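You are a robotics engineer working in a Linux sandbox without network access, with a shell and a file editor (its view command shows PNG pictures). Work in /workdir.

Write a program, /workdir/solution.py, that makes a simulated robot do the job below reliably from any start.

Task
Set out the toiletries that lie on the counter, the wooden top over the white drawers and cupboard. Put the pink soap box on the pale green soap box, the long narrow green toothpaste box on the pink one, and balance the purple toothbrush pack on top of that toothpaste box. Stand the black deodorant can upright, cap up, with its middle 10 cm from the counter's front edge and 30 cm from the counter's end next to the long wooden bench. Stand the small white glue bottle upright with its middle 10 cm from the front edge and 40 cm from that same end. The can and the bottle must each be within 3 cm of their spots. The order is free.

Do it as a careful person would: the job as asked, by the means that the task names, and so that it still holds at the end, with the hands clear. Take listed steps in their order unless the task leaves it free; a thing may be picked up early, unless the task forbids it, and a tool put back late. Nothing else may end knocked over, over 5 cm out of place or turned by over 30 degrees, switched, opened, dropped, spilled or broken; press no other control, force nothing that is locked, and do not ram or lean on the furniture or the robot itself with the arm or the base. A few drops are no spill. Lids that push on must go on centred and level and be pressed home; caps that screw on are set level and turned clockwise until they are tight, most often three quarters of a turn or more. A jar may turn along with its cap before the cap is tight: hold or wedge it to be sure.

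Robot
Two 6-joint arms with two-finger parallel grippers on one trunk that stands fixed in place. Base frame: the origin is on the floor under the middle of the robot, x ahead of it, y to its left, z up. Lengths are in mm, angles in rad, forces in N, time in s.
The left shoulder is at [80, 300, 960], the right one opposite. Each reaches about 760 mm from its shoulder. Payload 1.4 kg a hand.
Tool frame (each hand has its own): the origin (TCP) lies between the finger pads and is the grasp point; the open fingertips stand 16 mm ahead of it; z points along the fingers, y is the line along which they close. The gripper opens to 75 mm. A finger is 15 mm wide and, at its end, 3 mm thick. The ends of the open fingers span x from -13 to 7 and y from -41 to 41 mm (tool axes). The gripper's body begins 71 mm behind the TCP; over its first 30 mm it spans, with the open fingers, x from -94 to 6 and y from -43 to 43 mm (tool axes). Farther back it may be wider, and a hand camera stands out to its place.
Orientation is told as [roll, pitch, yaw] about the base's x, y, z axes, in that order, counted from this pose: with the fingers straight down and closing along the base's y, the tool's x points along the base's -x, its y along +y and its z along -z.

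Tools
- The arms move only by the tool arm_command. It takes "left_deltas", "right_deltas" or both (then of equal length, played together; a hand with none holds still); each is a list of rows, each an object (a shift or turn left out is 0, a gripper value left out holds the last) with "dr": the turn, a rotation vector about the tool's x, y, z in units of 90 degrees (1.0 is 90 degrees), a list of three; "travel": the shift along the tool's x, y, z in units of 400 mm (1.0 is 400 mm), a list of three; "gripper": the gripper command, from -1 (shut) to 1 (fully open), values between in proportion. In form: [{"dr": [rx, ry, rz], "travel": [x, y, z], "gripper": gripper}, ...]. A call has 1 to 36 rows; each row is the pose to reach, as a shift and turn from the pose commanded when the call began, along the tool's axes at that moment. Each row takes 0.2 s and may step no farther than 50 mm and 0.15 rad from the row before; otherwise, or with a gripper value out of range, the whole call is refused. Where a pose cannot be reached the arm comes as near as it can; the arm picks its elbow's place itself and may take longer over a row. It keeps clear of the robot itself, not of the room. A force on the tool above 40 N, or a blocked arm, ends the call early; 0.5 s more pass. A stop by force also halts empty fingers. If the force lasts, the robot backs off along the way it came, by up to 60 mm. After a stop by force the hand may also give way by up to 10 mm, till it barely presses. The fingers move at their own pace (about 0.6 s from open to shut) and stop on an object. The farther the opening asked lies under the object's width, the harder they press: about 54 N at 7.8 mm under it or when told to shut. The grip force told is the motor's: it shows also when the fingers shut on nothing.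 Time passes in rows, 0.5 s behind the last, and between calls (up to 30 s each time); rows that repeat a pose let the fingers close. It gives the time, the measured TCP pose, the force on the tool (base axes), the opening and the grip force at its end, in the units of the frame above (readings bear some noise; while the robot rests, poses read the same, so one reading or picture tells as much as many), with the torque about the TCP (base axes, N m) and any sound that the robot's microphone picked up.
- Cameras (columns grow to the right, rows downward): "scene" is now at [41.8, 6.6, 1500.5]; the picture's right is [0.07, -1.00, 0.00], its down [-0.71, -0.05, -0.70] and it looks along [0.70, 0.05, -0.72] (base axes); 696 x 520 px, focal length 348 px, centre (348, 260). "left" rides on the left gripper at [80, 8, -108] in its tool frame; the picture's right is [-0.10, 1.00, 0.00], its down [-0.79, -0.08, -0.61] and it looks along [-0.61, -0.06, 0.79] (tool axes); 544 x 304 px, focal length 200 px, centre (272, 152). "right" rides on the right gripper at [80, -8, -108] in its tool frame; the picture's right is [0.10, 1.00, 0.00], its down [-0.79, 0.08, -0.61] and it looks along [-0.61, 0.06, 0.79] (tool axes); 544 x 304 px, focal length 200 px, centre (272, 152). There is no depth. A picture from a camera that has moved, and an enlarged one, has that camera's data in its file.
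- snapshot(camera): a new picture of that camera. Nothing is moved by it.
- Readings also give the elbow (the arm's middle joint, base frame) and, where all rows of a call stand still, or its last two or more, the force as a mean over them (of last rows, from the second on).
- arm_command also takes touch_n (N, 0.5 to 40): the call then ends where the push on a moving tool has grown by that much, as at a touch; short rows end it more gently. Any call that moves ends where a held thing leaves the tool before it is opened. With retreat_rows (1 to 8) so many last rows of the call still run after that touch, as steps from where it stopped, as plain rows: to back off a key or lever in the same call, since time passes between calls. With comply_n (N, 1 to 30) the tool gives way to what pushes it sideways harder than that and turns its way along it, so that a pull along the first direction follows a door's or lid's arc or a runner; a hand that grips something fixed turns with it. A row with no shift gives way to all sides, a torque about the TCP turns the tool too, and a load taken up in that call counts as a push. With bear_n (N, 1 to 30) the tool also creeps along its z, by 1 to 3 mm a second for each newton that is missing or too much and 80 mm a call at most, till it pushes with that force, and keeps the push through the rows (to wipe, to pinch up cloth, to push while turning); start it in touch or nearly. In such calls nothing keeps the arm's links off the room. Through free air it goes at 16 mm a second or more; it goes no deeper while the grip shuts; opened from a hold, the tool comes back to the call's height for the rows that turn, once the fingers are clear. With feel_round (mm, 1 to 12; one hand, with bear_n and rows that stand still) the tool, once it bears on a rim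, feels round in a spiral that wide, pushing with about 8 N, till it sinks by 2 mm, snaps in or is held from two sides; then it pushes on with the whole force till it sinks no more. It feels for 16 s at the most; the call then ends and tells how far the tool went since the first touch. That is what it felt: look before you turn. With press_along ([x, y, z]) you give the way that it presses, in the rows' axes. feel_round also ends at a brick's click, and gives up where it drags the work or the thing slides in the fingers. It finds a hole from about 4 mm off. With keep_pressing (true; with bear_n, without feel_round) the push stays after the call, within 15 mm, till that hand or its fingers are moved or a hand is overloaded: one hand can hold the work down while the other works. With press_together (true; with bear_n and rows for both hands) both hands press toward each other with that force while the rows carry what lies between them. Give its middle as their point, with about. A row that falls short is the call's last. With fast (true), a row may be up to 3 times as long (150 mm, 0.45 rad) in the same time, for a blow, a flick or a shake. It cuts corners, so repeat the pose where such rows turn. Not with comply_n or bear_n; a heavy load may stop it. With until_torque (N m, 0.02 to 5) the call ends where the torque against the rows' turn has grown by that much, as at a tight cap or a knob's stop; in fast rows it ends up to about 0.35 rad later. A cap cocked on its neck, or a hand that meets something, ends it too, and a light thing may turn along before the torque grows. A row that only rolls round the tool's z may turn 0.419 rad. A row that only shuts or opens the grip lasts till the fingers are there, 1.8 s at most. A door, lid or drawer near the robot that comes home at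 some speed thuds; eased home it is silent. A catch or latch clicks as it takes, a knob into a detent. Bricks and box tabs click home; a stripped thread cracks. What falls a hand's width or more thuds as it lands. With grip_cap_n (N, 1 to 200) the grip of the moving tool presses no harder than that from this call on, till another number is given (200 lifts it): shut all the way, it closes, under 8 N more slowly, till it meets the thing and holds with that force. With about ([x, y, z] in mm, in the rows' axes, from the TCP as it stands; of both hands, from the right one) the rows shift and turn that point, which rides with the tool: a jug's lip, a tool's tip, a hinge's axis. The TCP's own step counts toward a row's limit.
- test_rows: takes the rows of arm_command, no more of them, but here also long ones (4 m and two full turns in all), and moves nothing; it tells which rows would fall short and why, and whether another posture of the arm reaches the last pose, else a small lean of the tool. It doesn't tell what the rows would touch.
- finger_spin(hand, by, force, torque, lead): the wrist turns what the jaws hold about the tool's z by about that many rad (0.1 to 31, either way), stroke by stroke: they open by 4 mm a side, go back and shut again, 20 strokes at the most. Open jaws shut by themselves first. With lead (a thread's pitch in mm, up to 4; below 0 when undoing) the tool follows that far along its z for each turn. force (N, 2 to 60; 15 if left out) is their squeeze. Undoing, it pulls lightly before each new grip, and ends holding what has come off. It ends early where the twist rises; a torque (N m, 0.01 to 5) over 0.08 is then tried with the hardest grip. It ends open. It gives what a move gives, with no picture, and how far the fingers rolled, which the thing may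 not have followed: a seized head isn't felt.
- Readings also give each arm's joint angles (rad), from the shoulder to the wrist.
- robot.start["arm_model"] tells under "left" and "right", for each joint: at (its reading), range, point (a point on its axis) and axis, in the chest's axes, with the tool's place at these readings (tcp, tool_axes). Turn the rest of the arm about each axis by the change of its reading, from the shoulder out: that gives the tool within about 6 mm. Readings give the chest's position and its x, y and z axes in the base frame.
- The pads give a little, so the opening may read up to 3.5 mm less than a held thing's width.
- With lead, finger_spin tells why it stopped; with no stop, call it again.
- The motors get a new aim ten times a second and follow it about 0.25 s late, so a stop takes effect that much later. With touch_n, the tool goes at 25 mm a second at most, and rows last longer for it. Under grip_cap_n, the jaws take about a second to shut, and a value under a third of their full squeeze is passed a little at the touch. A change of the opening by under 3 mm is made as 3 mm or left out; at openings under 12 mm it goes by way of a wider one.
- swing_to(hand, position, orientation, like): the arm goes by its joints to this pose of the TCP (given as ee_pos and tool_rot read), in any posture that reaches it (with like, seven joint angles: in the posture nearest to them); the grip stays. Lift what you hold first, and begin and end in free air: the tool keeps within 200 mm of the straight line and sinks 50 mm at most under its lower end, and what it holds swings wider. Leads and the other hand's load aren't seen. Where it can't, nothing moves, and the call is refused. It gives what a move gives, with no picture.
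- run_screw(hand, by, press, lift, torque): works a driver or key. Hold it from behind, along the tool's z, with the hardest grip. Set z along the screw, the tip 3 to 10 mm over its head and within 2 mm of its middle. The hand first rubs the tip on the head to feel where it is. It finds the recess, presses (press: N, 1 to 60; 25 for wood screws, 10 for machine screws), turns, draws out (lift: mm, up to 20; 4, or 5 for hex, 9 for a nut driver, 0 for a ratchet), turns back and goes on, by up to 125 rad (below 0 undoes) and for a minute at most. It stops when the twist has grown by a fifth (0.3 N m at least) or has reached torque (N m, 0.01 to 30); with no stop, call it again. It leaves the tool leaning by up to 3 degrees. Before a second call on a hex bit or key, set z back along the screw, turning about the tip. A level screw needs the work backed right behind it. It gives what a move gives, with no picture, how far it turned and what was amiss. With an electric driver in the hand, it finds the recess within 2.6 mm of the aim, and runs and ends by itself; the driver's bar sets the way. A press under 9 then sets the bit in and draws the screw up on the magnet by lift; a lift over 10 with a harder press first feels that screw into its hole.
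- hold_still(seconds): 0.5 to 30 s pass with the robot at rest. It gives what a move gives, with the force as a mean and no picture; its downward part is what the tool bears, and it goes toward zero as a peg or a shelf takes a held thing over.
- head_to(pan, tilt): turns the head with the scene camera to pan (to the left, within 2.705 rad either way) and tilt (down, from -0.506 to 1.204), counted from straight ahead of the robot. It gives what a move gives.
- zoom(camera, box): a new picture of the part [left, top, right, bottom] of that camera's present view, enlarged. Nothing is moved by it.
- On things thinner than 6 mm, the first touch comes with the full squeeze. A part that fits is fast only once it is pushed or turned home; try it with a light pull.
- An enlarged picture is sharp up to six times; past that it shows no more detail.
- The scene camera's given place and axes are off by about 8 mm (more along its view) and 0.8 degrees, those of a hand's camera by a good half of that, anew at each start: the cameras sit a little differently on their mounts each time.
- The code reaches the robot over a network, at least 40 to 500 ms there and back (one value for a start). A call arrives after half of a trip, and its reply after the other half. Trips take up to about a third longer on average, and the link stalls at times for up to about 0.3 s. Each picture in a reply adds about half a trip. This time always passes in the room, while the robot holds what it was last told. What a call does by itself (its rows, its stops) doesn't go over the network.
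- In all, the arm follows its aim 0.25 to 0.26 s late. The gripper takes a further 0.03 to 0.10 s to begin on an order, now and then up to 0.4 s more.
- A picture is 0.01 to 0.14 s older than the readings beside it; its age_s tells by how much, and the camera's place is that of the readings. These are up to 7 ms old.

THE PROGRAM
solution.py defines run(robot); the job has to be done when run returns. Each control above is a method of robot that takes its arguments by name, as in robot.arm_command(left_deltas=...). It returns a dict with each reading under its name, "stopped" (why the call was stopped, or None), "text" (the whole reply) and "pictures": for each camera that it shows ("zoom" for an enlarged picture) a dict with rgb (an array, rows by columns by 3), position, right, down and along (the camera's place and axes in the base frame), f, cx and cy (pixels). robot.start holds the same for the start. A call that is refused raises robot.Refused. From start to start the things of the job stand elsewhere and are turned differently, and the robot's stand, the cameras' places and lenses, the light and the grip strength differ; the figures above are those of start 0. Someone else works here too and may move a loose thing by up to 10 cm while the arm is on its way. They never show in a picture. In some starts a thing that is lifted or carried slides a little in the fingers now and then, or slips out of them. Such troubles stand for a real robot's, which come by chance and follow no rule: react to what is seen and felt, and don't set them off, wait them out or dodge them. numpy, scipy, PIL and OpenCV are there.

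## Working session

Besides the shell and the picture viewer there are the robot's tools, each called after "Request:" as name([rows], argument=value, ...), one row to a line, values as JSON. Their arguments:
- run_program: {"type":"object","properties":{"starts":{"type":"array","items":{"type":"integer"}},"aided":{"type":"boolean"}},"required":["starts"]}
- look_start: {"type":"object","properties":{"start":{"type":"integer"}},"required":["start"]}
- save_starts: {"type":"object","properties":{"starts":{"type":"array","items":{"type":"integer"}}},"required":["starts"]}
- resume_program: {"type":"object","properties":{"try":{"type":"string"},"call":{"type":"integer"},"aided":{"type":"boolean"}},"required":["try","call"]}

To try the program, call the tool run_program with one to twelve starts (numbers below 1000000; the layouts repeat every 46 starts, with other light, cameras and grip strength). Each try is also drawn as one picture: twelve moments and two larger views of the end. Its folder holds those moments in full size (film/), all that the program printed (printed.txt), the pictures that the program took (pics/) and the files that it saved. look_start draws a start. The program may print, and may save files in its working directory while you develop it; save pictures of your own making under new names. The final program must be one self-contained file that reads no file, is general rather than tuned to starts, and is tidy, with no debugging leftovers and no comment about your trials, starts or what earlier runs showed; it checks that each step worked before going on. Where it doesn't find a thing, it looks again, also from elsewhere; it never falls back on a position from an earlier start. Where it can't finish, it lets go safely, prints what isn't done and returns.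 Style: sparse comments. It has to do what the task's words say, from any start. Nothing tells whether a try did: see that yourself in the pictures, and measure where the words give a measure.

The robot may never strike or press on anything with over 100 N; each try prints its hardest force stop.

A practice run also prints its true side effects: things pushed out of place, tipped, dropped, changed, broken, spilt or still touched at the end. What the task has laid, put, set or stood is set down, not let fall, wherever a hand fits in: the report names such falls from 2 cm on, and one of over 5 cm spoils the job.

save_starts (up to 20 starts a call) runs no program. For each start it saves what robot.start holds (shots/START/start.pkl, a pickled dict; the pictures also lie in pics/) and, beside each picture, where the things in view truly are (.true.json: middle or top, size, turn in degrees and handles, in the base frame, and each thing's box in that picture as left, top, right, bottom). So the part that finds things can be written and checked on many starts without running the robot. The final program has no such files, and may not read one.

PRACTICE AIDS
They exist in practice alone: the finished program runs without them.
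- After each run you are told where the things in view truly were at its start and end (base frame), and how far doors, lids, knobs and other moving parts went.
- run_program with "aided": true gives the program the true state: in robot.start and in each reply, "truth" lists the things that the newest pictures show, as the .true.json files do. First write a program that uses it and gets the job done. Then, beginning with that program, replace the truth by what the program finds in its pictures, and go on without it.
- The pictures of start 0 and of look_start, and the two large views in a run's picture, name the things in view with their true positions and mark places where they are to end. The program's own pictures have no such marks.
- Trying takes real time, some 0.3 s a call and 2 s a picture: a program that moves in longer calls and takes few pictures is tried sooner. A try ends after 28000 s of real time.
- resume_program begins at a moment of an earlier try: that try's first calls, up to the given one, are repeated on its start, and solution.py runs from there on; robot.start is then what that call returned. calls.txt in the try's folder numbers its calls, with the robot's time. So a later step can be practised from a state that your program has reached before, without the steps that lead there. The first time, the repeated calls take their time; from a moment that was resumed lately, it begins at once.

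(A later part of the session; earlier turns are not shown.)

Request:
run_program(starts=[1029,1030,1031,1032,1033,1034,1035,1036,1037,1038,1039,1040])

```text
start 1029: the program ran to its end; ended at 397 s after 227 calls; force stops 0; side effects: none; picture: runs/030_start1029/film.png
truly, at the start (base frame, mm): soap box middle [481.0, 134.0, 915.0], turned 90.0 degrees; soap box middle [429.0, -110.0, 915.0], turned -178.0 degrees; toothpaste box middle [482.0, -264.0, 917.0], turned 127.0 degrees; toothbrush pack middle [698.0, -137.0, 907.0], turned 156.0 degrees; deodorant can middle [470.0, 278.0, 924.0], turned 180.0 degrees; counter top [668.0, 130.0, 900.0], turned 90.0 degrees; glue bottle middle [610.0, 175.0, 944.0], turned -101.0 degrees; deodorant cap middle [470.0, 328.0, 924.0], turned 180.0 degrees; orange juice bottle middle [580.0, 460.0, 1016.0], turned -100.0 degrees; glue cap middle [610.0, 175.0, 993.0], turned -101.0 degrees; drink can middle [540.0, 560.0, 957.0], turned -100.0 degrees; top drawer unit drawer middle [627.0, 430.0, 781.0], slid to 0.0 (shut 0.0, open 475.0); right stock cupboard door middle [427.0, -219.0, 511.0], turned to 0.0 degrees (shut 0.0, open 108.0); lid middle [580.0, 460.0, 1129.0], turned -100.0 degrees; second drawer unit drawer middle [627.0, 430.0, 637.0], slid to 0.0 (shut 0.0, open 475.0)
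truly, at the end (base frame, mm): soap box middle [429.0, -110.0, 946.0], turned 4.0 degrees; soap box middle [429.0, -110.0, 915.0], turned -178.0 degrees; toothpaste box middle [430.0, -109.0, 979.0], turned -176.0 degrees; toothbrush pack middle [429.0, -105.0, 1003.0], turned -176.0 degrees; deodorant can middle [493.0, 339.0, 958.0], turned 173.0 degrees; counter top [668.0, 130.0, 900.0], turned 90.0 degrees; glue bottle middle [490.0, 239.0, 944.0], turned -69.0 degrees; deodorant cap middle [493.0, 339.0, 1008.0], turned 173.0 degrees; drink can middle [540.0, 560.0, 957.0], turned -100.0 degrees; lid middle [580.0, 460.0, 1129.0], turned -100.0 degrees; orange juice bottle middle [580.0, 460.0, 1016.0], turned -100.0 degrees; glue cap middle [490.0, 239.0, 993.0], turned -69.0 degrees
truly, parts that move: top drawer unit drawer slides from 0 (shut) to 475 (open) mm: 0 at the start, 0 to 0 on the way, 0 at the end; right stock cupboard door turns from 0 (shut) to 108 (open) degrees: 0 at the start, 0 to 0 on the way, 0 at the end; second drawer unit drawer slides from 0 (shut) to 475 (open) mm: 0 at the start, 0 to 0 on the way, 0 at the end; left stock cupboard door turns from 0 (shut) to 108 (open) degrees: 0 at the start, 0 to 0 on the way, 0 at the end; light switch rocker turns from -7 (shut) to 7 (open) degrees: 7 at the start, 7 to 7 on the way, 7 at the end
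Trying again: stopped in row 11 (right hand): the held thing left the tool; the commanded pose is now the measured one
Trying again: stopped in row 9 (right hand): the held thing left the tool; the commanded pose is now the measured one
Trying again: the pink soap box slipped out
All toiletries are set out.

start 1030: the program ran to its end; ended at 296 s after 177 calls; force stops 0; side effects: none; picture: runs/030_start1030/film.png
truly, at the start (base frame, mm): soap box middle [534.0, -109.0, 915.0], turned 159.0 degrees; soap box middle [549.0, -217.0, 915.0], turned 10.0 degrees; toothpaste box middle [604.0, -371.0, 917.0], turned -117.0 degrees; toothbrush pack middle [768.0, -273.0, 907.0], turned 44.0 degrees; deodorant can middle [570.0, 178.0, 924.0], turned 180.0 degrees; counter top [768.0, 30.0, 900.0], turned 90.0 degrees; glue bottle middle [672.0, 50.0, 944.0], turned 155.0 degrees; deodorant cap middle [570.0, 228.0, 924.0], turned 180.0 degrees; drink can middle [640.0, 460.0, 957.0], turned -100.0 degrees; orange juice bottle middle [680.0, 360.0, 1016.0], turned -100.0 degrees; top drawer unit drawer middle [727.0, 330.0, 781.0], slid to 0.0 (shut 0.0, open 475.0); lid middle [680.0, 360.0, 1129.0], turned -100.0 degrees; glue cap middle [672.0, 50.0, 993.0], turned 155.0 degrees; right stock cupboard door middle [527.0, -319.0, 511.0], turned to 0.0 degrees (shut 0.0, open 108.0); second drawer unit drawer middle [727.0, 330.0, 637.0], slid to 0.0 (shut 0.0, open 475.0)
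truly, at the end (base frame, mm): soap box middle [550.0, -219.0, 946.0], turned -171.0 degrees; soap box middle [549.0, -217.0, 915.0], turned 10.0 degrees; toothpaste box middle [549.0, -218.0, 979.0], turned -170.0 degrees; toothbrush pack middle [553.0, -219.0, 1003.0], turned 9.0 degrees; deodorant can middle [593.0, 237.0, 958.0], turned 166.0 degrees; counter top [768.0, 30.0, 900.0], turned 90.0 degrees; glue bottle middle [589.0, 137.0, 944.0], turned -157.0 degrees
truly, parts that move: top drawer unit drawer slides from 0 (shut) to 475 (open) mm: 0 at the start, 0 to 0 on the way, 0 at the end; right stock cupboard door turns from 0 (shut) to 108 (open) degrees: 0 at the start, 0 to 0 on the way, 0 at the end; second drawer unit drawer slides from 0 (shut) to 475 (open) mm: 0 at the start, 0 to 0 on the way, 0 at the end; left stock cupboard door turns from 0 (shut) to 108 (open) degrees: 0 at the start, 0 to 0 on the way, 0 at the end
All toiletries are set out.

start 1031: the program ran to its end; ended at 347 s after 180 calls; force stops 0; side effects: none; picture: runs/030_start1031/film.png
truly, at the start (base frame, mm): soap box middle [463.0, 121.0, 915.0], turned 80.0 degrees; soap box middle [435.0, -143.0, 915.0], turned 119.0 degrees; toothpaste box middle [465.0, -337.0, 917.0], turned -157.0 degrees; toothbrush pack middle [620.0, -160.0, 907.0], turned 94.0 degrees; deodorant can middle [470.0, 278.0, 924.0], turned 180.0 degrees; counter top [668.0, 130.0, 900.0], turned 90.0 degrees; glue bottle middle [587.0, 267.0, 944.0], turned -118.0 degrees; deodorant cap middle [470.0, 328.0, 924.0], turned 180.0 degrees; glue cap middle [587.0, 267.0, 993.0], turned -118.0 degrees; orange juice bottle middle [580.0, 460.0, 1016.0],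 turned -100.0 degrees; drink can middle [540.0, 560.0, 957.0], turned -100.0 degrees; top drawer unit drawer middle [627.0, 430.0, 781.0], slid to 0.0 (shut 0.0, open 475.0); right stock cupboard door middle [427.0, -219.0, 511.0], turned to 0.0 degrees (shut 0.0, open 108.0); lid middle [580.0, 460.0, 1129.0], turned -100.0 degrees; second drawer unit drawer middle [627.0, 430.0, 637.0], slid to 0.0 (shut 0.0, open 475.0)
truly, at the end (base frame, mm): soap box middle [437.0, -141.0, 946.0], turned -46.0 degrees; soap box middle [435.0, -143.0, 915.0], turned 120.0 degrees; toothpaste box middle [435.0, -141.0, 979.0], turned 141.0 degrees; toothbrush pack middle [438.0, -143.0, 1003.0], turned 141.0 degrees; deodorant can middle [491.0, 339.0, 958.0], turned 173.0 degrees; counter top [668.0, 130.0, 900.0], turned 90.0 degrees; glue bottle middle [496.0, 240.0, 944.0], turned -170.0 degrees; deodorant cap middle [491.0, 339.0, 1008.0], turned 173.0 degrees; drink can middle [540.0, 560.0, 957.0], turned -100.0 degrees; lid middle [580.0, 460.0, 1129.0], turned -100.0 degrees; orange juice bottle middle [580.0, 460.0, 1016.0], turned -100.0 degrees; glue cap middle [496.0, 240.0, 993.0], turned -170.0 degrees
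truly, parts that move: top drawer unit drawer slides from 0 (shut) to 475 (open) mm: 0 at the start, 0 to 0 on the way, 0 at the end; right stock cupboard door turns from 0 (shut) to 108 (open) degrees: 0 at the start, 0 to 0 on the way, 0 at the end; second drawer unit drawer slides from 0 (shut) to 475 (open) mm: 0 at the start, 0 to 0 on the way, 0 at the end; left stock cupboard door turns from 0 (shut) to 108 (open) degrees: 0 at the start, 0 to 0 on the way, 0 at the end
All toiletries are set out.

start 1032: the program ran to its end; ended at 327 s after 181 calls; force stops 0; side effects: none; picture: runs/030_start1032/film.png
truly, at the start (base frame, mm): soap box middle [444.0, 172.0, 915.0], turned 121.0 degrees; soap box middle [439.0, -37.0, 915.0], turned -167.0 degrees; toothpaste box middle [481.0, -234.0, 917.0], turned 142.0 degrees; toothbrush pack middle [647.0, -220.0, 907.0], turned -93.0 degrees; deodorant can middle [470.0, 328.0, 924.0], turned 180.0 degrees; counter top [668.0, 180.0, 900.0], turned 90.0 degrees; glue bottle middle [600.0, 264.0, 944.0], turned 27.0 degrees; glue cap middle [600.0, 264.0, 993.0], turned 26.0 degrees; orange juice bottle middle [580.0, 510.0, 1016.0], turned -100.0 degrees; top drawer unit drawer middle [627.0, 480.0, 781.0], slid to 0.0 (shut 0.0, open 475.0); drink can middle [540.0, 610.0, 957.0], turned -100.0 degrees; right stock cupboard door middle [427.0, -169.0, 511.0], turned to 0.0 degrees (shut 0.0, open 108.0); lid middle [580.0, 510.0, 1129.0], turned -100.0 degrees; left stock cupboard door middle [427.0, 129.0, 511.0], turned to 0.0 degrees (shut 0.0, open 108.0); second drawer unit drawer middle [627.0, 480.0, 637.0], slid to 0.0 (shut 0.0, open 475.0)
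truly, at the end (base frame, mm): soap box middle [438.0, -39.0, 946.0], turned -167.0 degrees; soap box middle [439.0, -37.0, 915.0], turned -167.0 degrees; toothpaste box middle [437.0, -40.0, 979.0], turned -168.0 degrees; toothbrush pack middle [440.0, -39.0, 1003.0], turned 12.0 degrees; deodorant can middle [498.0, 390.0, 958.0], turned 52.0 degrees; counter top [668.0, 180.0, 900.0], turned 90.0 degrees; glue bottle middle [489.0, 290.0, 944.0], turned 11.0 degrees; deodorant cap middle [498.0, 390.0, 1008.0], turned 52.0 degrees; drink can middle [540.0, 610.0, 957.0], turned -100.0 degrees; glue cap middle [489.0, 290.0, 993.0], turned 11.0 degrees; lid middle [580.0, 510.0, 1129.0], turned -100.0 degrees; orange juice bottle middle [580.0, 510.0, 1016.0], turned -100.0 degrees
truly, parts that move: top drawer unit drawer slides from 0 (shut) to 475 (open) mm: 0 at the start, 0 to 0 on the way, 0 at the end; right stock cupboard door turns from 0 (shut) to 108 (open) degrees: 0 at the start, 0 to 0 on the way, 0 at the end; left stock cupboard door turns from 0 (shut) to 108 (open) degrees: 0 at the start, 0 to 0 on the way, 0 at the end; second drawer unit drawer slides from 0 (shut) to 475 (open) mm: 0 at the start, 0 to 0 on the way, 0 at the end; light switch rocker turns from -7 (shut) to 7 (open) degrees: 7 at the start, 7 to 7 on the way, 7 at the end
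All toiletries are set out.

start 1033: the program ran to its end; ended at 265 s after 156 calls; force stops 0; side effects: none; picture: runs/030_start1033/film.png
truly, at the start (base frame, mm): soap box middle [428.0, -52.0, 915.0], turned 157.0 degrees; soap box middle [432.0, -152.0, 915.0], turned -176.0 degrees; toothpaste box middle [529.0, -338.0, 917.0], turned 75.0 degrees; toothbrush pack middle [719.0, -288.0, 907.0], turned -167.0 degrees; deodorant can middle [470.0, 228.0, 924.0], turned 180.0 degrees; counter top [668.0, 80.0, 900.0], turned 90.0 degrees; glue bottle middle [589.0, 152.0, 944.0], turned 116.0 degrees; deodorant cap middle [470.0, 278.0, 924.0], turned 180.0 degrees; orange juice bottle middle [580.0, 410.0, 1016.0], turned -100.0 degrees; drink can middle [540.0, 510.0, 957.0], turned -100.0 degrees; glue cap middle [589.0, 152.0, 993.0], turned 116.0 degrees; top drawer unit drawer middle [627.0, 380.0, 781.0], slid to 0.0 (shut 0.0, open 475.0); lid middle [580.0, 410.0, 1129.0], turned -100.0 degrees; right stock cupboard door middle [427.0, -269.0, 511.0], turned to 0.0 degrees (shut 0.0, open 108.0); second drawer unit drawer middle [627.0, 380.0, 637.0], slid to 0.0 (shut 0.0, open 475.0)
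truly, at the end (base frame, mm): soap box middle [432.0, -152.0, 946.0], turned -175.0 degrees; soap box middle [432.0, -152.0, 915.0], turned -176.0 degrees; toothpaste box middle [430.0, -153.0, 979.0], turned 5.0 degrees; toothbrush pack middle [432.0, -152.0, 1003.0], turned -175.0 degrees; deodorant can middle [489.0, 290.0, 958.0], turned 164.0 degrees; counter top [668.0, 80.0, 900.0], turned 90.0 degrees; glue bottle middle [492.0, 187.0, 944.0], turned -173.0 degrees; drink can middle [540.0, 510.0, 957.0], turned -100.0 degrees; deodorant cap middle [489.0, 290.0, 1008.0], turned 164.0 degrees; lid middle [580.0, 410.0, 1129.0], turned -100.0 degrees
truly, parts that move: top drawer unit drawer slides from 0 (shut) to 475 (open) mm: 0 at the start, 0 to 0 on the way, 0 at the end; right stock cupboard door turns from 0 (shut) to 108 (open) degrees: 0 at the start, 0 to 0 on the way, 0 at the end; second drawer unit drawer slides from 0 (shut) to 475 (open) mm: 0 at the start, 0 to 0 on the way, 0 at the end; left stock cupboard door turns from 0 (shut) to 108 (open) degrees: 0 at the start, 0 to 0 on the way, 0 at the end; light switch rocker turns from -7 (shut) to 7 (open) degrees: 7 at the start, 7 to 7 on the way, 7 at the end
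Trying again: the toothpaste box cannot be reached that way
All toiletries are set out.

start 1034: the program ran to its end; ended at 412 s after 213 calls; force stops 0; side effects: none; picture: runs/030_start1034/film.png
truly, at the start (base frame, mm): soap box middle [477.0, 21.0, 915.0], turned -62.0 degrees; soap box middle [453.0, -186.0, 915.0], turned -13.0 degrees; toothpaste box middle [631.0, -274.0, 917.0], turned 82.0 degrees; toothbrush pack middle [717.0, -201.0, 907.0], turned -89.0 degrees; deodorant can middle [470.0, 278.0, 924.0], turned 180.0 degrees; counter top [668.0, 130.0, 900.0], turned 90.0 degrees; glue bottle middle [582.0, 183.0, 944.0], turned -105.0 degrees; deodorant cap middle [470.0, 328.0, 924.0], turned 180.0 degrees; glue cap middle [582.0, 183.0, 993.0], turned -105.0 degrees; orange juice bottle middle [580.0, 460.0, 1016.0], turned -100.0 degrees; drink can middle [540.0, 560.0, 957.0], turned -100.0 degrees; top drawer unit drawer middle [627.0, 430.0, 781.0], slid to 0.0 (shut 0.0, open 475.0); right stock cupboard door middle [427.0, -219.0, 511.0], turned to 0.0 degrees (shut 0.0, open 108.0); lid middle [580.0, 460.0, 1129.0], turned -100.0 degrees; second drawer unit drawer middle [627.0, 430.0, 637.0], slid to 0.0 (shut 0.0, open 475.0)
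truly, at the end (base frame, mm): soap box middle [451.0, -186.0, 946.0], turned -36.0 degrees; soap box middle [453.0, -186.0, 915.0], turned -13.0 degrees; toothpaste box middle [451.0, -184.0, 979.0], turned -37.0 degrees; toothbrush pack middle [453.0, -185.0, 1003.0], turned 142.0 degrees; deodorant can middle [491.0, 339.0, 958.0], turned 161.0 degrees; counter top [668.0, 130.0, 900.0], turned 90.0 degrees; glue bottle middle [481.0, 232.0, 944.0], turned -78.0 degrees; deodorant cap middle [491.0, 339.0, 1008.0], turned 161.0 degrees; drink can middle [540.0, 560.0, 957.0], turned -100.0 degrees; lid middle [580.0, 460.0, 1129.0], turned -100.0 degrees; orange juice bottle middle [580.0, 460.0, 1016.0], turned -100.0 degrees
truly, parts that move: top drawer unit drawer slides from 0 (shut) to 475 (open) mm: 0 at the start, 0 to 0 on the way, 0 at the end; right stock cupboard door turns from 0 (shut) to 108 (open) degrees: 0 at the start, 0 to 0 on the way, 0 at the end; second drawer unit drawer slides from 0 (shut) to 475 (open) mm: 0 at the start, 0 to 0 on the way, 0 at the end; left stock cupboard door turns from 0 (shut) to 108 (open) degrees: 0 at the start, 0 to 0 on the way, 0 at the end; light switch rocker turns from -7 (shut) to 7 (open) degrees: 7 at the start, 7 to 7 on the way, 7 at the end
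Trying again: stopped in row 6 (left hand): the held thing left the tool; the commanded pose is now the measured one
All toiletries are set out.

start 1035: the program ran to its end; ended at 397 s after 208 calls; force stops 0; side effects: none; picture: runs/030_start1035/film.png
truly, at the start (base frame, mm): soap box middle [479.0, 28.0, 915.0], turned 32.0 degrees; soap box middle [463.0, -130.0, 915.0], turned 105.0 degrees; toothpaste box middle [467.0, -270.0, 917.0], turned -11.0 degrees; toothbrush pack middle [711.0, -130.0, 907.0], turned 174.0 degrees; deodorant can middle [470.0, 278.0, 924.0], turned 180.0 degrees; counter top [668.0, 130.0, 900.0], turned 90.0 degrees; glue bottle middle [597.0, 172.0, 944.0], turned -163.0 degrees; deodorant cap middle [470.0, 328.0, 924.0], turned 180.0 degrees; orange juice bottle middle [580.0, 460.0, 1016.0], turned -100.0 degrees; glue cap middle [597.0, 172.0, 993.0], turned -163.0 degrees; drink can middle [540.0, 560.0, 957.0], turned -100.0 degrees; top drawer unit drawer middle [627.0, 430.0, 781.0], slid to 0.0 (shut 0.0, open 475.0); right stock cupboard door middle [427.0, -219.0, 511.0], turned to 0.0 degrees (shut 0.0, open 108.0); lid middle [580.0, 460.0, 1129.0], turned -100.0 degrees; second drawer unit drawer middle [627.0, 430.0, 637.0], slid to 0.0 (shut 0.0, open 475.0)
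truly, at the end (base frame, mm): soap box middle [465.0, -130.0, 946.0], turned -76.0 degrees; soap box middle [463.0, -130.0, 915.0], turned 105.0 degrees; toothpaste box middle [468.0, -132.0, 979.0], turned 82.0 degrees; toothbrush pack middle [472.0, -133.0, 1003.0], turned -107.0 degrees; deodorant can middle [490.0, 339.0, 958.0], turned 173.0 degrees; counter top [668.0, 130.0, 900.0], turned 90.0 degrees; glue bottle middle [490.0, 236.0, 944.0], turned -131.0 degrees; deodorant cap middle [490.0, 339.0, 1008.0], turned 173.0 degrees; drink can middle [540.0, 560.0, 957.0], turned -100.0 degrees; lid middle [580.0, 460.0, 1129.0], turned -100.0 degrees; orange juice bottle middle [580.0, 460.0, 1016.0], turned -100.0 degrees
truly, parts that move: top drawer unit drawer slides from 0 (shut) to 475 (open) mm: 0 at the start, 0 to 0 on the way, 0 at the end; right stock cupboard door turns from 0 (shut) to 108 (open) degrees: 0 at the start, 0 to 0 on the way, 0 at the end; second drawer unit drawer slides from 0 (shut) to 475 (open) mm: 0 at the start, 0 to 0 on the way, 0 at the end; left stock cupboard door turns from 0 (shut) to 108 (open) degrees: 0 at the start, 0 to 0 on the way, 0 at the end; light switch rocker turns from -7 (shut) to 7 (open) degrees: 7 at the start, 7 to 7 on the way, 7 at the end
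Trying again: the deodorant can cannot be reached that way
Trying again: stopped in row 4 (right hand): the held thing left the tool; the commanded pose is now the measured one
All toiletries are set out.

start 1036: the program ran to its end; ended at 473 s after 222 calls; force stops 0; side effects: none; picture: runs/030_start1036/film.png
truly, at the start (base frame, mm): soap box middle [519.0, 89.0, 915.0], turned -22.0 degrees; soap box middle [524.0, -100.0, 915.0], turned 126.0 degrees; toothpaste box middle [619.0, -284.0, 917.0], turned -1.0 degrees; toothbrush pack middle [698.0, -119.0, 907.0], turned 74.0 degrees; deodorant can middle [520.0, 278.0, 924.0], turned 180.0 degrees; counter top [718.0, 130.0, 900.0], turned 90.0 degrees; glue bottle middle [625.0, 131.0, 944.0], turned -59.0 degrees; glue cap middle [625.0, 131.0, 993.0], turned -59.0 degrees; orange juice bottle middle [630.0, 460.0, 1016.0], turned -100.0 degrees; top drawer unit drawer middle [677.0, 430.0, 781.0], slid to 0.0 (shut 0.0, open 475.0); drink can middle [590.0, 560.0, 957.0], turned -100.0 degrees; lid middle [630.0, 460.0, 1129.0], turned -100.0 degrees; right stock cupboard door middle [477.0, -219.0, 511.0], turned to 0.0 degrees (shut 0.0, open 108.0); second drawer unit drawer middle [677.0, 430.0, 637.0], slid to 0.0 (shut 0.0, open 475.0); left stock cupboard door middle [477.0, 79.0, 511.0], turned to 0.0 degrees (shut 0.0, open 108.0)
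truly, at the end (base frame, mm): soap box middle [525.0, -99.0, 946.0], turned -56.0 degrees; soap box middle [524.0, -100.0, 915.0], turned 126.0 degrees; toothpaste box middle [524.0, -99.0, 979.0], turned -33.0 degrees; toothbrush pack middle [528.0, -101.0, 1003.0], turned -25.0 degrees; deodorant can middle [538.0, 342.0, 958.0], turned -179.0 degrees; counter top [718.0, 130.0, 900.0], turned 90.0 degrees; glue bottle middle [542.0, 240.0, 944.0], turned 21.0 degrees; deodorant cap middle [538.0, 342.0, 1008.0], turned -179.0 degrees; drink can middle [590.0, 560.0, 957.0], turned -100.0 degrees
truly, parts that move: top drawer unit drawer slides from 0 (shut) to 475 (open) mm: 0 at the start, 0 to 0 on the way, 0 at the end; right stock cupboard door turns from 0 (shut) to 108 (open) degrees: 0 at the start, 0 to 0 on the way, 0 at the end; second drawer unit drawer slides from 0 (shut) to 475 (open) mm: 0 at the start, 0 to 0 on the way, 0 at the end; left stock cupboard door turns from 0 (shut) to 108 (open) degrees: 0 at the start, 0 to 0 on the way, 0 at the end; light switch rocker turns from -7 (shut) to 7 (open) degrees: 7 at the start, 7 to 7 on the way, 7 at the end
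Trying again: the toothbrush pack cannot be reached that way
Trying again: the grip on the toothbrush pack is wrong
All toiletries are set out.

start 1037: the program ran to its end; ended at 313 s after 169 calls; force stops 0; side effects: none; picture: runs/030_start1037/film.png
truly, at the start (base frame, mm): soap box middle [479.0, -26.0, 915.0], turned 45.0 degrees; soap box middle [475.0, -166.0, 915.0], turned -147.0 degrees; toothpaste box middle [480.0, -305.0, 917.0], turned 49.0 degrees; toothbrush pack middle [699.0, -278.0, 907.0], turned -146.0 degrees; deodorant can middle [470.0, 228.0, 924.0], turned 180.0 degrees; counter top [668.0, 80.0, 900.0], turned 90.0 degrees; glue bottle middle [586.0, 108.0, 944.0], turned -131.0 degrees; deodorant cap middle [470.0, 278.0, 924.0], turned 180.0 degrees; orange juice bottle middle [580.0, 410.0, 1016.0], turned -100.0 degrees; drink can middle [540.0, 510.0, 957.0], turned -100.0 degrees; top drawer unit drawer middle [627.0, 380.0, 781.0], slid to 0.0 (shut 0.0, open 475.0); glue cap middle [586.0, 108.0, 993.0], turned -131.0 degrees; lid middle [580.0, 410.0, 1129.0], turned -100.0 degrees; right stock cupboard door middle [427.0, -269.0, 511.0], turned to 0.0 degrees (shut 0.0, open 108.0); second drawer unit drawer middle [627.0, 380.0, 637.0], slid to 0.0 (shut 0.0, open 475.0)
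truly, at the end (base frame, mm): soap box middle [477.0, -166.0, 946.0], turned 33.0 degrees; soap box middle [475.0, -166.0, 915.0], turned -147.0 degrees; toothpaste box middle [478.0, -166.0, 979.0], turned 33.0 degrees; toothbrush pack middle [483.0, -166.0, 1003.0], turned -147.0 degrees; deodorant can middle [495.0, 290.0, 958.0], turned 164.0 degrees; counter top [668.0, 80.0, 900.0], turned 90.0 degrees; glue bottle middle [490.0, 189.0, 944.0], turned -110.0 degrees; drink can middle [540.0, 510.0, 957.0], turned -100.0 degrees; deodorant cap middle [495.0, 290.0, 1008.0], turned 164.0 degrees
truly, parts that move: top drawer unit drawer slides from 0 (shut) to 475 (open) mm: 0 at the start, 0 to 0 on the way, 0 at the end; right stock cupboard door turns from 0 (shut) to 108 (open) degrees: 0 at the start, 0 to 0 on the way, 0 at the end; second drawer unit drawer slides from 0 (shut) to 475 (open) mm: 0 at the start, 0 to 0 on the way, 0 at the end; left stock cupboard door turns from 0 (shut) to 108 (open) degrees: 0 at the start, 0 to 0 on the way, 0 at the end; light switch rocker turns from -7 (shut) to 7 (open) degrees: 7 at the start, 7 to 7 on the way, 7 at the end
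Trying again: the deodorant can cannot be reached that way
All toiletries are set out.

start 1038: the program ran to its end; ended at 354 s after 182 calls; force stops 0; side effects: none; picture: runs/030_start1038/film.png
truly, at the start (base frame, mm): soap box middle [500.0, 17.0, 915.0], turned 42.0 degrees; soap box middle [506.0, -219.0, 915.0], turned -124.0 degrees; toothpaste box middle [530.0, -319.0, 917.0], turned -3.0 degrees; toothbrush pack middle [711.0, -170.0, 907.0], turned 55.0 degrees; deodorant can middle [520.0, 228.0, 924.0], turned 180.0 degrees; counter top [718.0, 80.0, 900.0], turned 90.0 degrees; glue bottle middle [632.0, 223.0, 944.0], turned 100.0 degrees; deodorant cap middle [520.0, 278.0, 924.0], turned 180.0 degrees; glue cap middle [632.0, 223.0, 993.0], turned 100.0 degrees; orange juice bottle middle [630.0, 410.0, 1016.0], turned -100.0 degrees; drink can middle [590.0, 510.0, 957.0], turned -100.0 degrees; top drawer unit drawer middle [677.0, 380.0, 781.0], slid to 0.0 (shut 0.0, open 475.0); lid middle [630.0, 410.0, 1129.0], turned -100.0 degrees; second drawer unit drawer middle [677.0, 380.0, 637.0], slid to 0.0 (shut 0.0, open 475.0); right stock cupboard door middle [477.0, -269.0, 511.0], turned to 0.0 degrees (shut 0.0, open 108.0)
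truly, at the end (base frame, mm): soap box middle [507.0, -221.0, 946.0], turned 56.0 degrees; soap box middle [506.0, -219.0, 915.0], turned -124.0 degrees; toothpaste box middle [511.0, -220.0, 979.0], turned 56.0 degrees; toothbrush pack middle [514.0, -220.0, 1003.0], turned 56.0 degrees; deodorant can middle [539.0, 290.0, 958.0], turned 173.0 degrees; counter top [718.0, 80.0, 900.0], turned 90.0 degrees; glue bottle middle [542.0, 187.0, 944.0], turned 87.0 degrees; deodorant cap middle [539.0, 290.0, 1008.0], turned 173.0 degrees; drink can middle [590.0, 510.0, 957.0], turned -100.0 degrees
truly, parts that move: top drawer unit drawer slides from 0 (shut) to 475 (open) mm: 0 at the start, 0 to 0 on the way, 0 at the end; second drawer unit drawer slides from 0 (shut) to 475 (open) mm: 0 at the start, 0 to 0 on the way, 0 at the end; right stock cupboard door turns from 0 (shut) to 108 (open) degrees: 0 at the start, 0 to 0 on the way, 0 at the end; left stock cupboard door turns from 0 (shut) to 108 (open) degrees: 0 at the start, 0 to 0 on the way, 0 at the end
All toiletries are set out.

start 1039: the program ran to its end; ended at 336 s after 166 calls; force stops 0; side effects: none; picture: runs/030_start1039/film.png
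truly, at the start (base frame, mm): soap box middle [428.0, 86.0, 915.0], turned -57.0 degrees; soap box middle [460.0, -180.0, 915.0], turned 122.0 degrees; toothpaste box middle [470.0, -326.0, 917.0], turned -168.0 degrees; toothbrush pack middle [667.0, -234.0, 907.0], turned -142.0 degrees; deodorant can middle [470.0, 228.0, 924.0], turned 180.0 degrees; counter top [668.0, 80.0, 900.0], turned 90.0 degrees; glue bottle middle [578.0, 85.0, 944.0], turned -71.0 degrees; deodorant cap middle [470.0, 278.0, 924.0], turned 180.0 degrees; orange juice bottle middle [580.0, 410.0, 1016.0], turned -100.0 degrees; drink can middle [540.0, 510.0, 957.0], turned -100.0 degrees; top drawer unit drawer middle [627.0, 380.0, 781.0], slid to 0.0 (shut 0.0, open 475.0); glue cap middle [578.0, 85.0, 993.0], turned -71.0 degrees; lid middle [580.0, 410.0, 1129.0], turned -100.0 degrees; right stock cupboard door middle [427.0, -269.0, 511.0], turned to 0.0 degrees (shut 0.0, open 108.0); second drawer unit drawer middle [627.0, 380.0, 637.0], slid to 0.0 (shut 0.0, open 475.0)
truly, at the end (base frame, mm): soap box middle [461.0, -180.0, 946.0], turned -59.0 degrees; soap box middle [460.0, -180.0, 915.0], turned 122.0 degrees; toothpaste box middle [461.0, -179.0, 979.0], turned 138.0 degrees; toothbrush pack middle [467.0, -181.0, 1003.0], turned 136.0 degrees; deodorant can middle [486.0, 302.0, 958.0], turned 163.0 degrees; counter top [668.0, 80.0, 900.0], turned 90.0 degrees; glue bottle middle [491.0, 189.0, 944.0], turned -33.0 degrees; drink can middle [540.0, 510.0, 957.0], turned -100.0 degrees; deodorant cap middle [486.0, 302.0, 1008.0], turned 163.0 degrees; lid middle [580.0, 410.0, 1129.0], turned -100.0 degrees
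truly, parts that move: top drawer unit drawer slides from 0 (shut) to 475 (open) mm: 0 at the start, 0 to 0 on the way, 0 at the end; right stock cupboard door turns from 0 (shut) to 108 (open) degrees: 0 at the start, 0 to 0 on the way, 0 at the end; second drawer unit drawer slides from 0 (shut) to 475 (open) mm: 0 at the start, 0 to 0 on the way, 0 at the end; left stock cupboard door turns from 0 (shut) to 108 (open) degrees: 0 at the start, 0 to 0 on the way, 0 at the end; light switch rocker turns from -7 (shut) to 7 (open) degrees: 7 at the start, 7 to 7 on the way, 7 at the end
Trying again: the toothpaste box is not where it was seen
All toiletries are set out.

start 1040: the program ran to its end; ended at 271 s after 154 calls; force stops 0; side effects: none; picture: runs/030_start1040/film.png
truly, at the start (base frame, mm): soap box middle [496.0, 32.0, 915.0], turned -77.0 degrees; soap box middle [430.0, -227.0, 915.0], turned 152.0 degrees; toothpaste box middle [483.0, -338.0, 917.0], turned -7.0 degrees; toothbrush pack middle [685.0, -209.0, 907.0], turned 146.0 degrees; deodorant can middle [470.0, 278.0, 924.0], turned 180.0 degrees; counter top [668.0, 130.0, 900.0], turned 90.0 degrees; glue bottle middle [610.0, 253.0, 944.0], turned 135.0 degrees; deodorant cap middle [470.0, 328.0, 924.0], turned 180.0 degrees; glue cap middle [610.0, 253.0, 993.0], turned 135.0 degrees; orange juice bottle middle [580.0, 460.0, 1016.0], turned -100.0 degrees; drink can middle [540.0, 560.0, 957.0], turned -100.0 degrees; top drawer unit drawer middle [627.0, 430.0, 781.0], slid to 0.0 (shut 0.0, open 475.0); right stock cupboard door middle [427.0, -219.0, 511.0], turned to 0.0 degrees (shut 0.0, open 108.0); lid middle [580.0, 460.0, 1129.0], turned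 -100.0 degrees; second drawer unit drawer middle [627.0, 430.0, 637.0], slid to 0.0 (shut 0.0, open 475.0)
truly, at the end (base frame, mm): soap box middle [431.0, -229.0, 946.0], turned 152.0 degrees; soap box middle [430.0, -227.0, 915.0], turned 152.0 degrees; toothpaste box middle [431.0, -229.0, 979.0], turned -28.0 degrees; toothbrush pack middle [432.0, -228.0, 1003.0], turned 152.0 degrees; deodorant can middle [496.0, 337.0, 958.0], turned 163.0 degrees; counter top [668.0, 130.0, 900.0], turned 90.0 degrees; glue bottle middle [491.0, 227.0, 944.0], turned -159.0 degrees; deodorant cap middle [496.0, 337.0, 1008.0], turned 163.0 degrees; drink can middle [540.0, 560.0, 957.0], turned -100.0 degrees; lid middle [580.0, 460.0, 1129.0], turned -100.0 degrees; orange juice bottle middle [580.0, 460.0, 1016.0], turned -100.0 degrees
truly, parts that move: top drawer unit drawer slides from 0 (shut) to 475 (open) mm: 0 at the start, 0 to 0 on the way, 0 at the end; right stock cupboard door turns from 0 (shut) to 108 (open) degrees: 0 at the start, 0 to 0 on the way, 0 at the end; second drawer unit drawer slides from 0 (shut) to 475 (open) mm: 0 at the start, 0 to 0 on the way, 0 at the end; left stock cupboard door turns from 0 (shut) to 108 (open) degrees: 0 at the start, 0 to 0 on the way, 0 at the end; light switch rocker turns from -7 (shut) to 7 (open) degrees: 7 at the start, 7 to 7 on the way, 7 at the end
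All toiletries are set out.
```

View /workdir/runs/030_start1029/film.png

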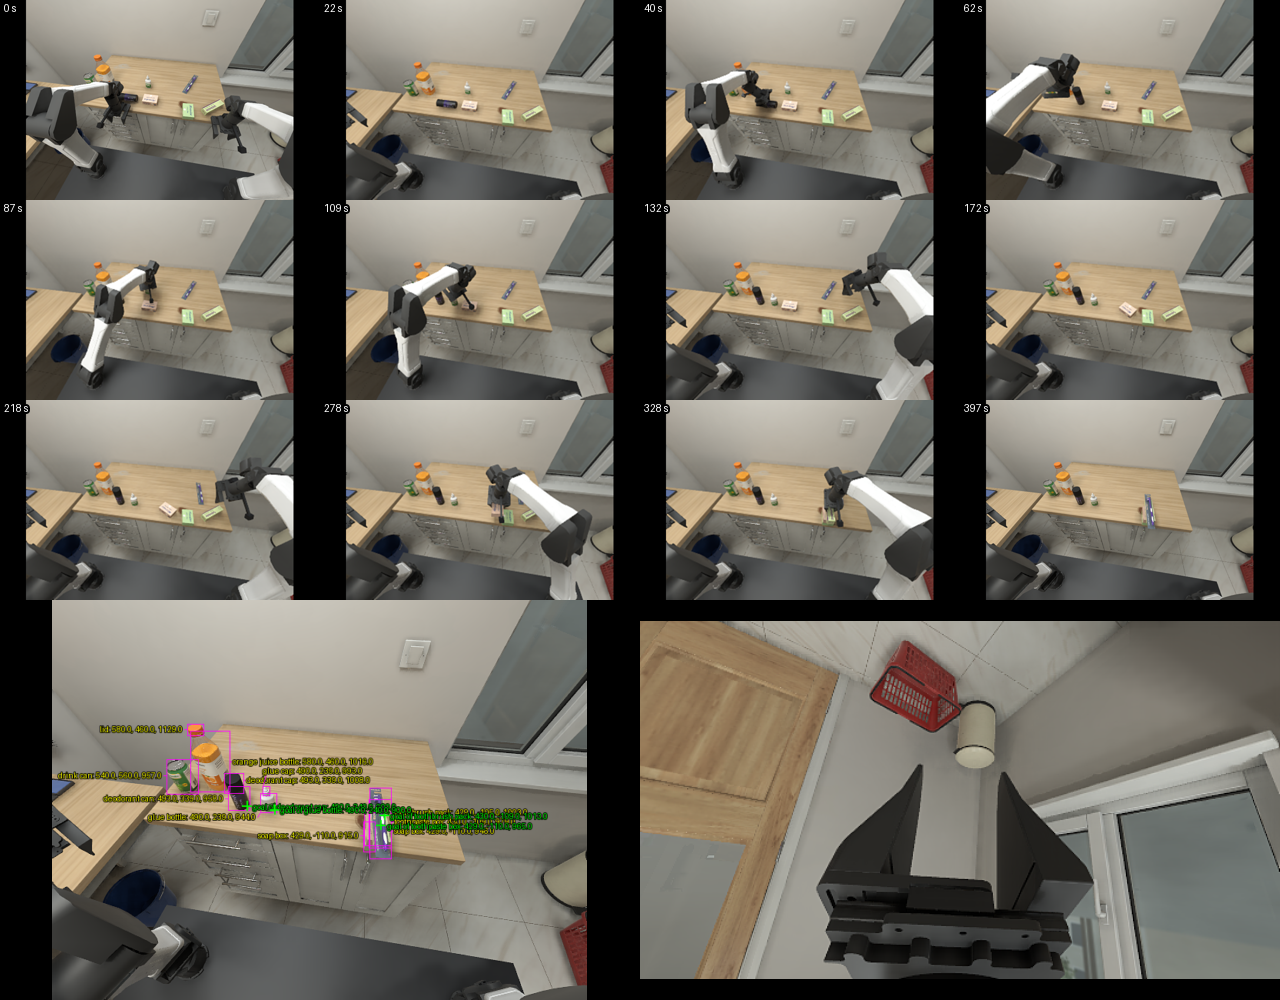

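Request:
run_program(starts=[1023,1046])

```text
start 1023: the simulator could not run this start; take another

start 1046: the simulator could not run this start; take another
```

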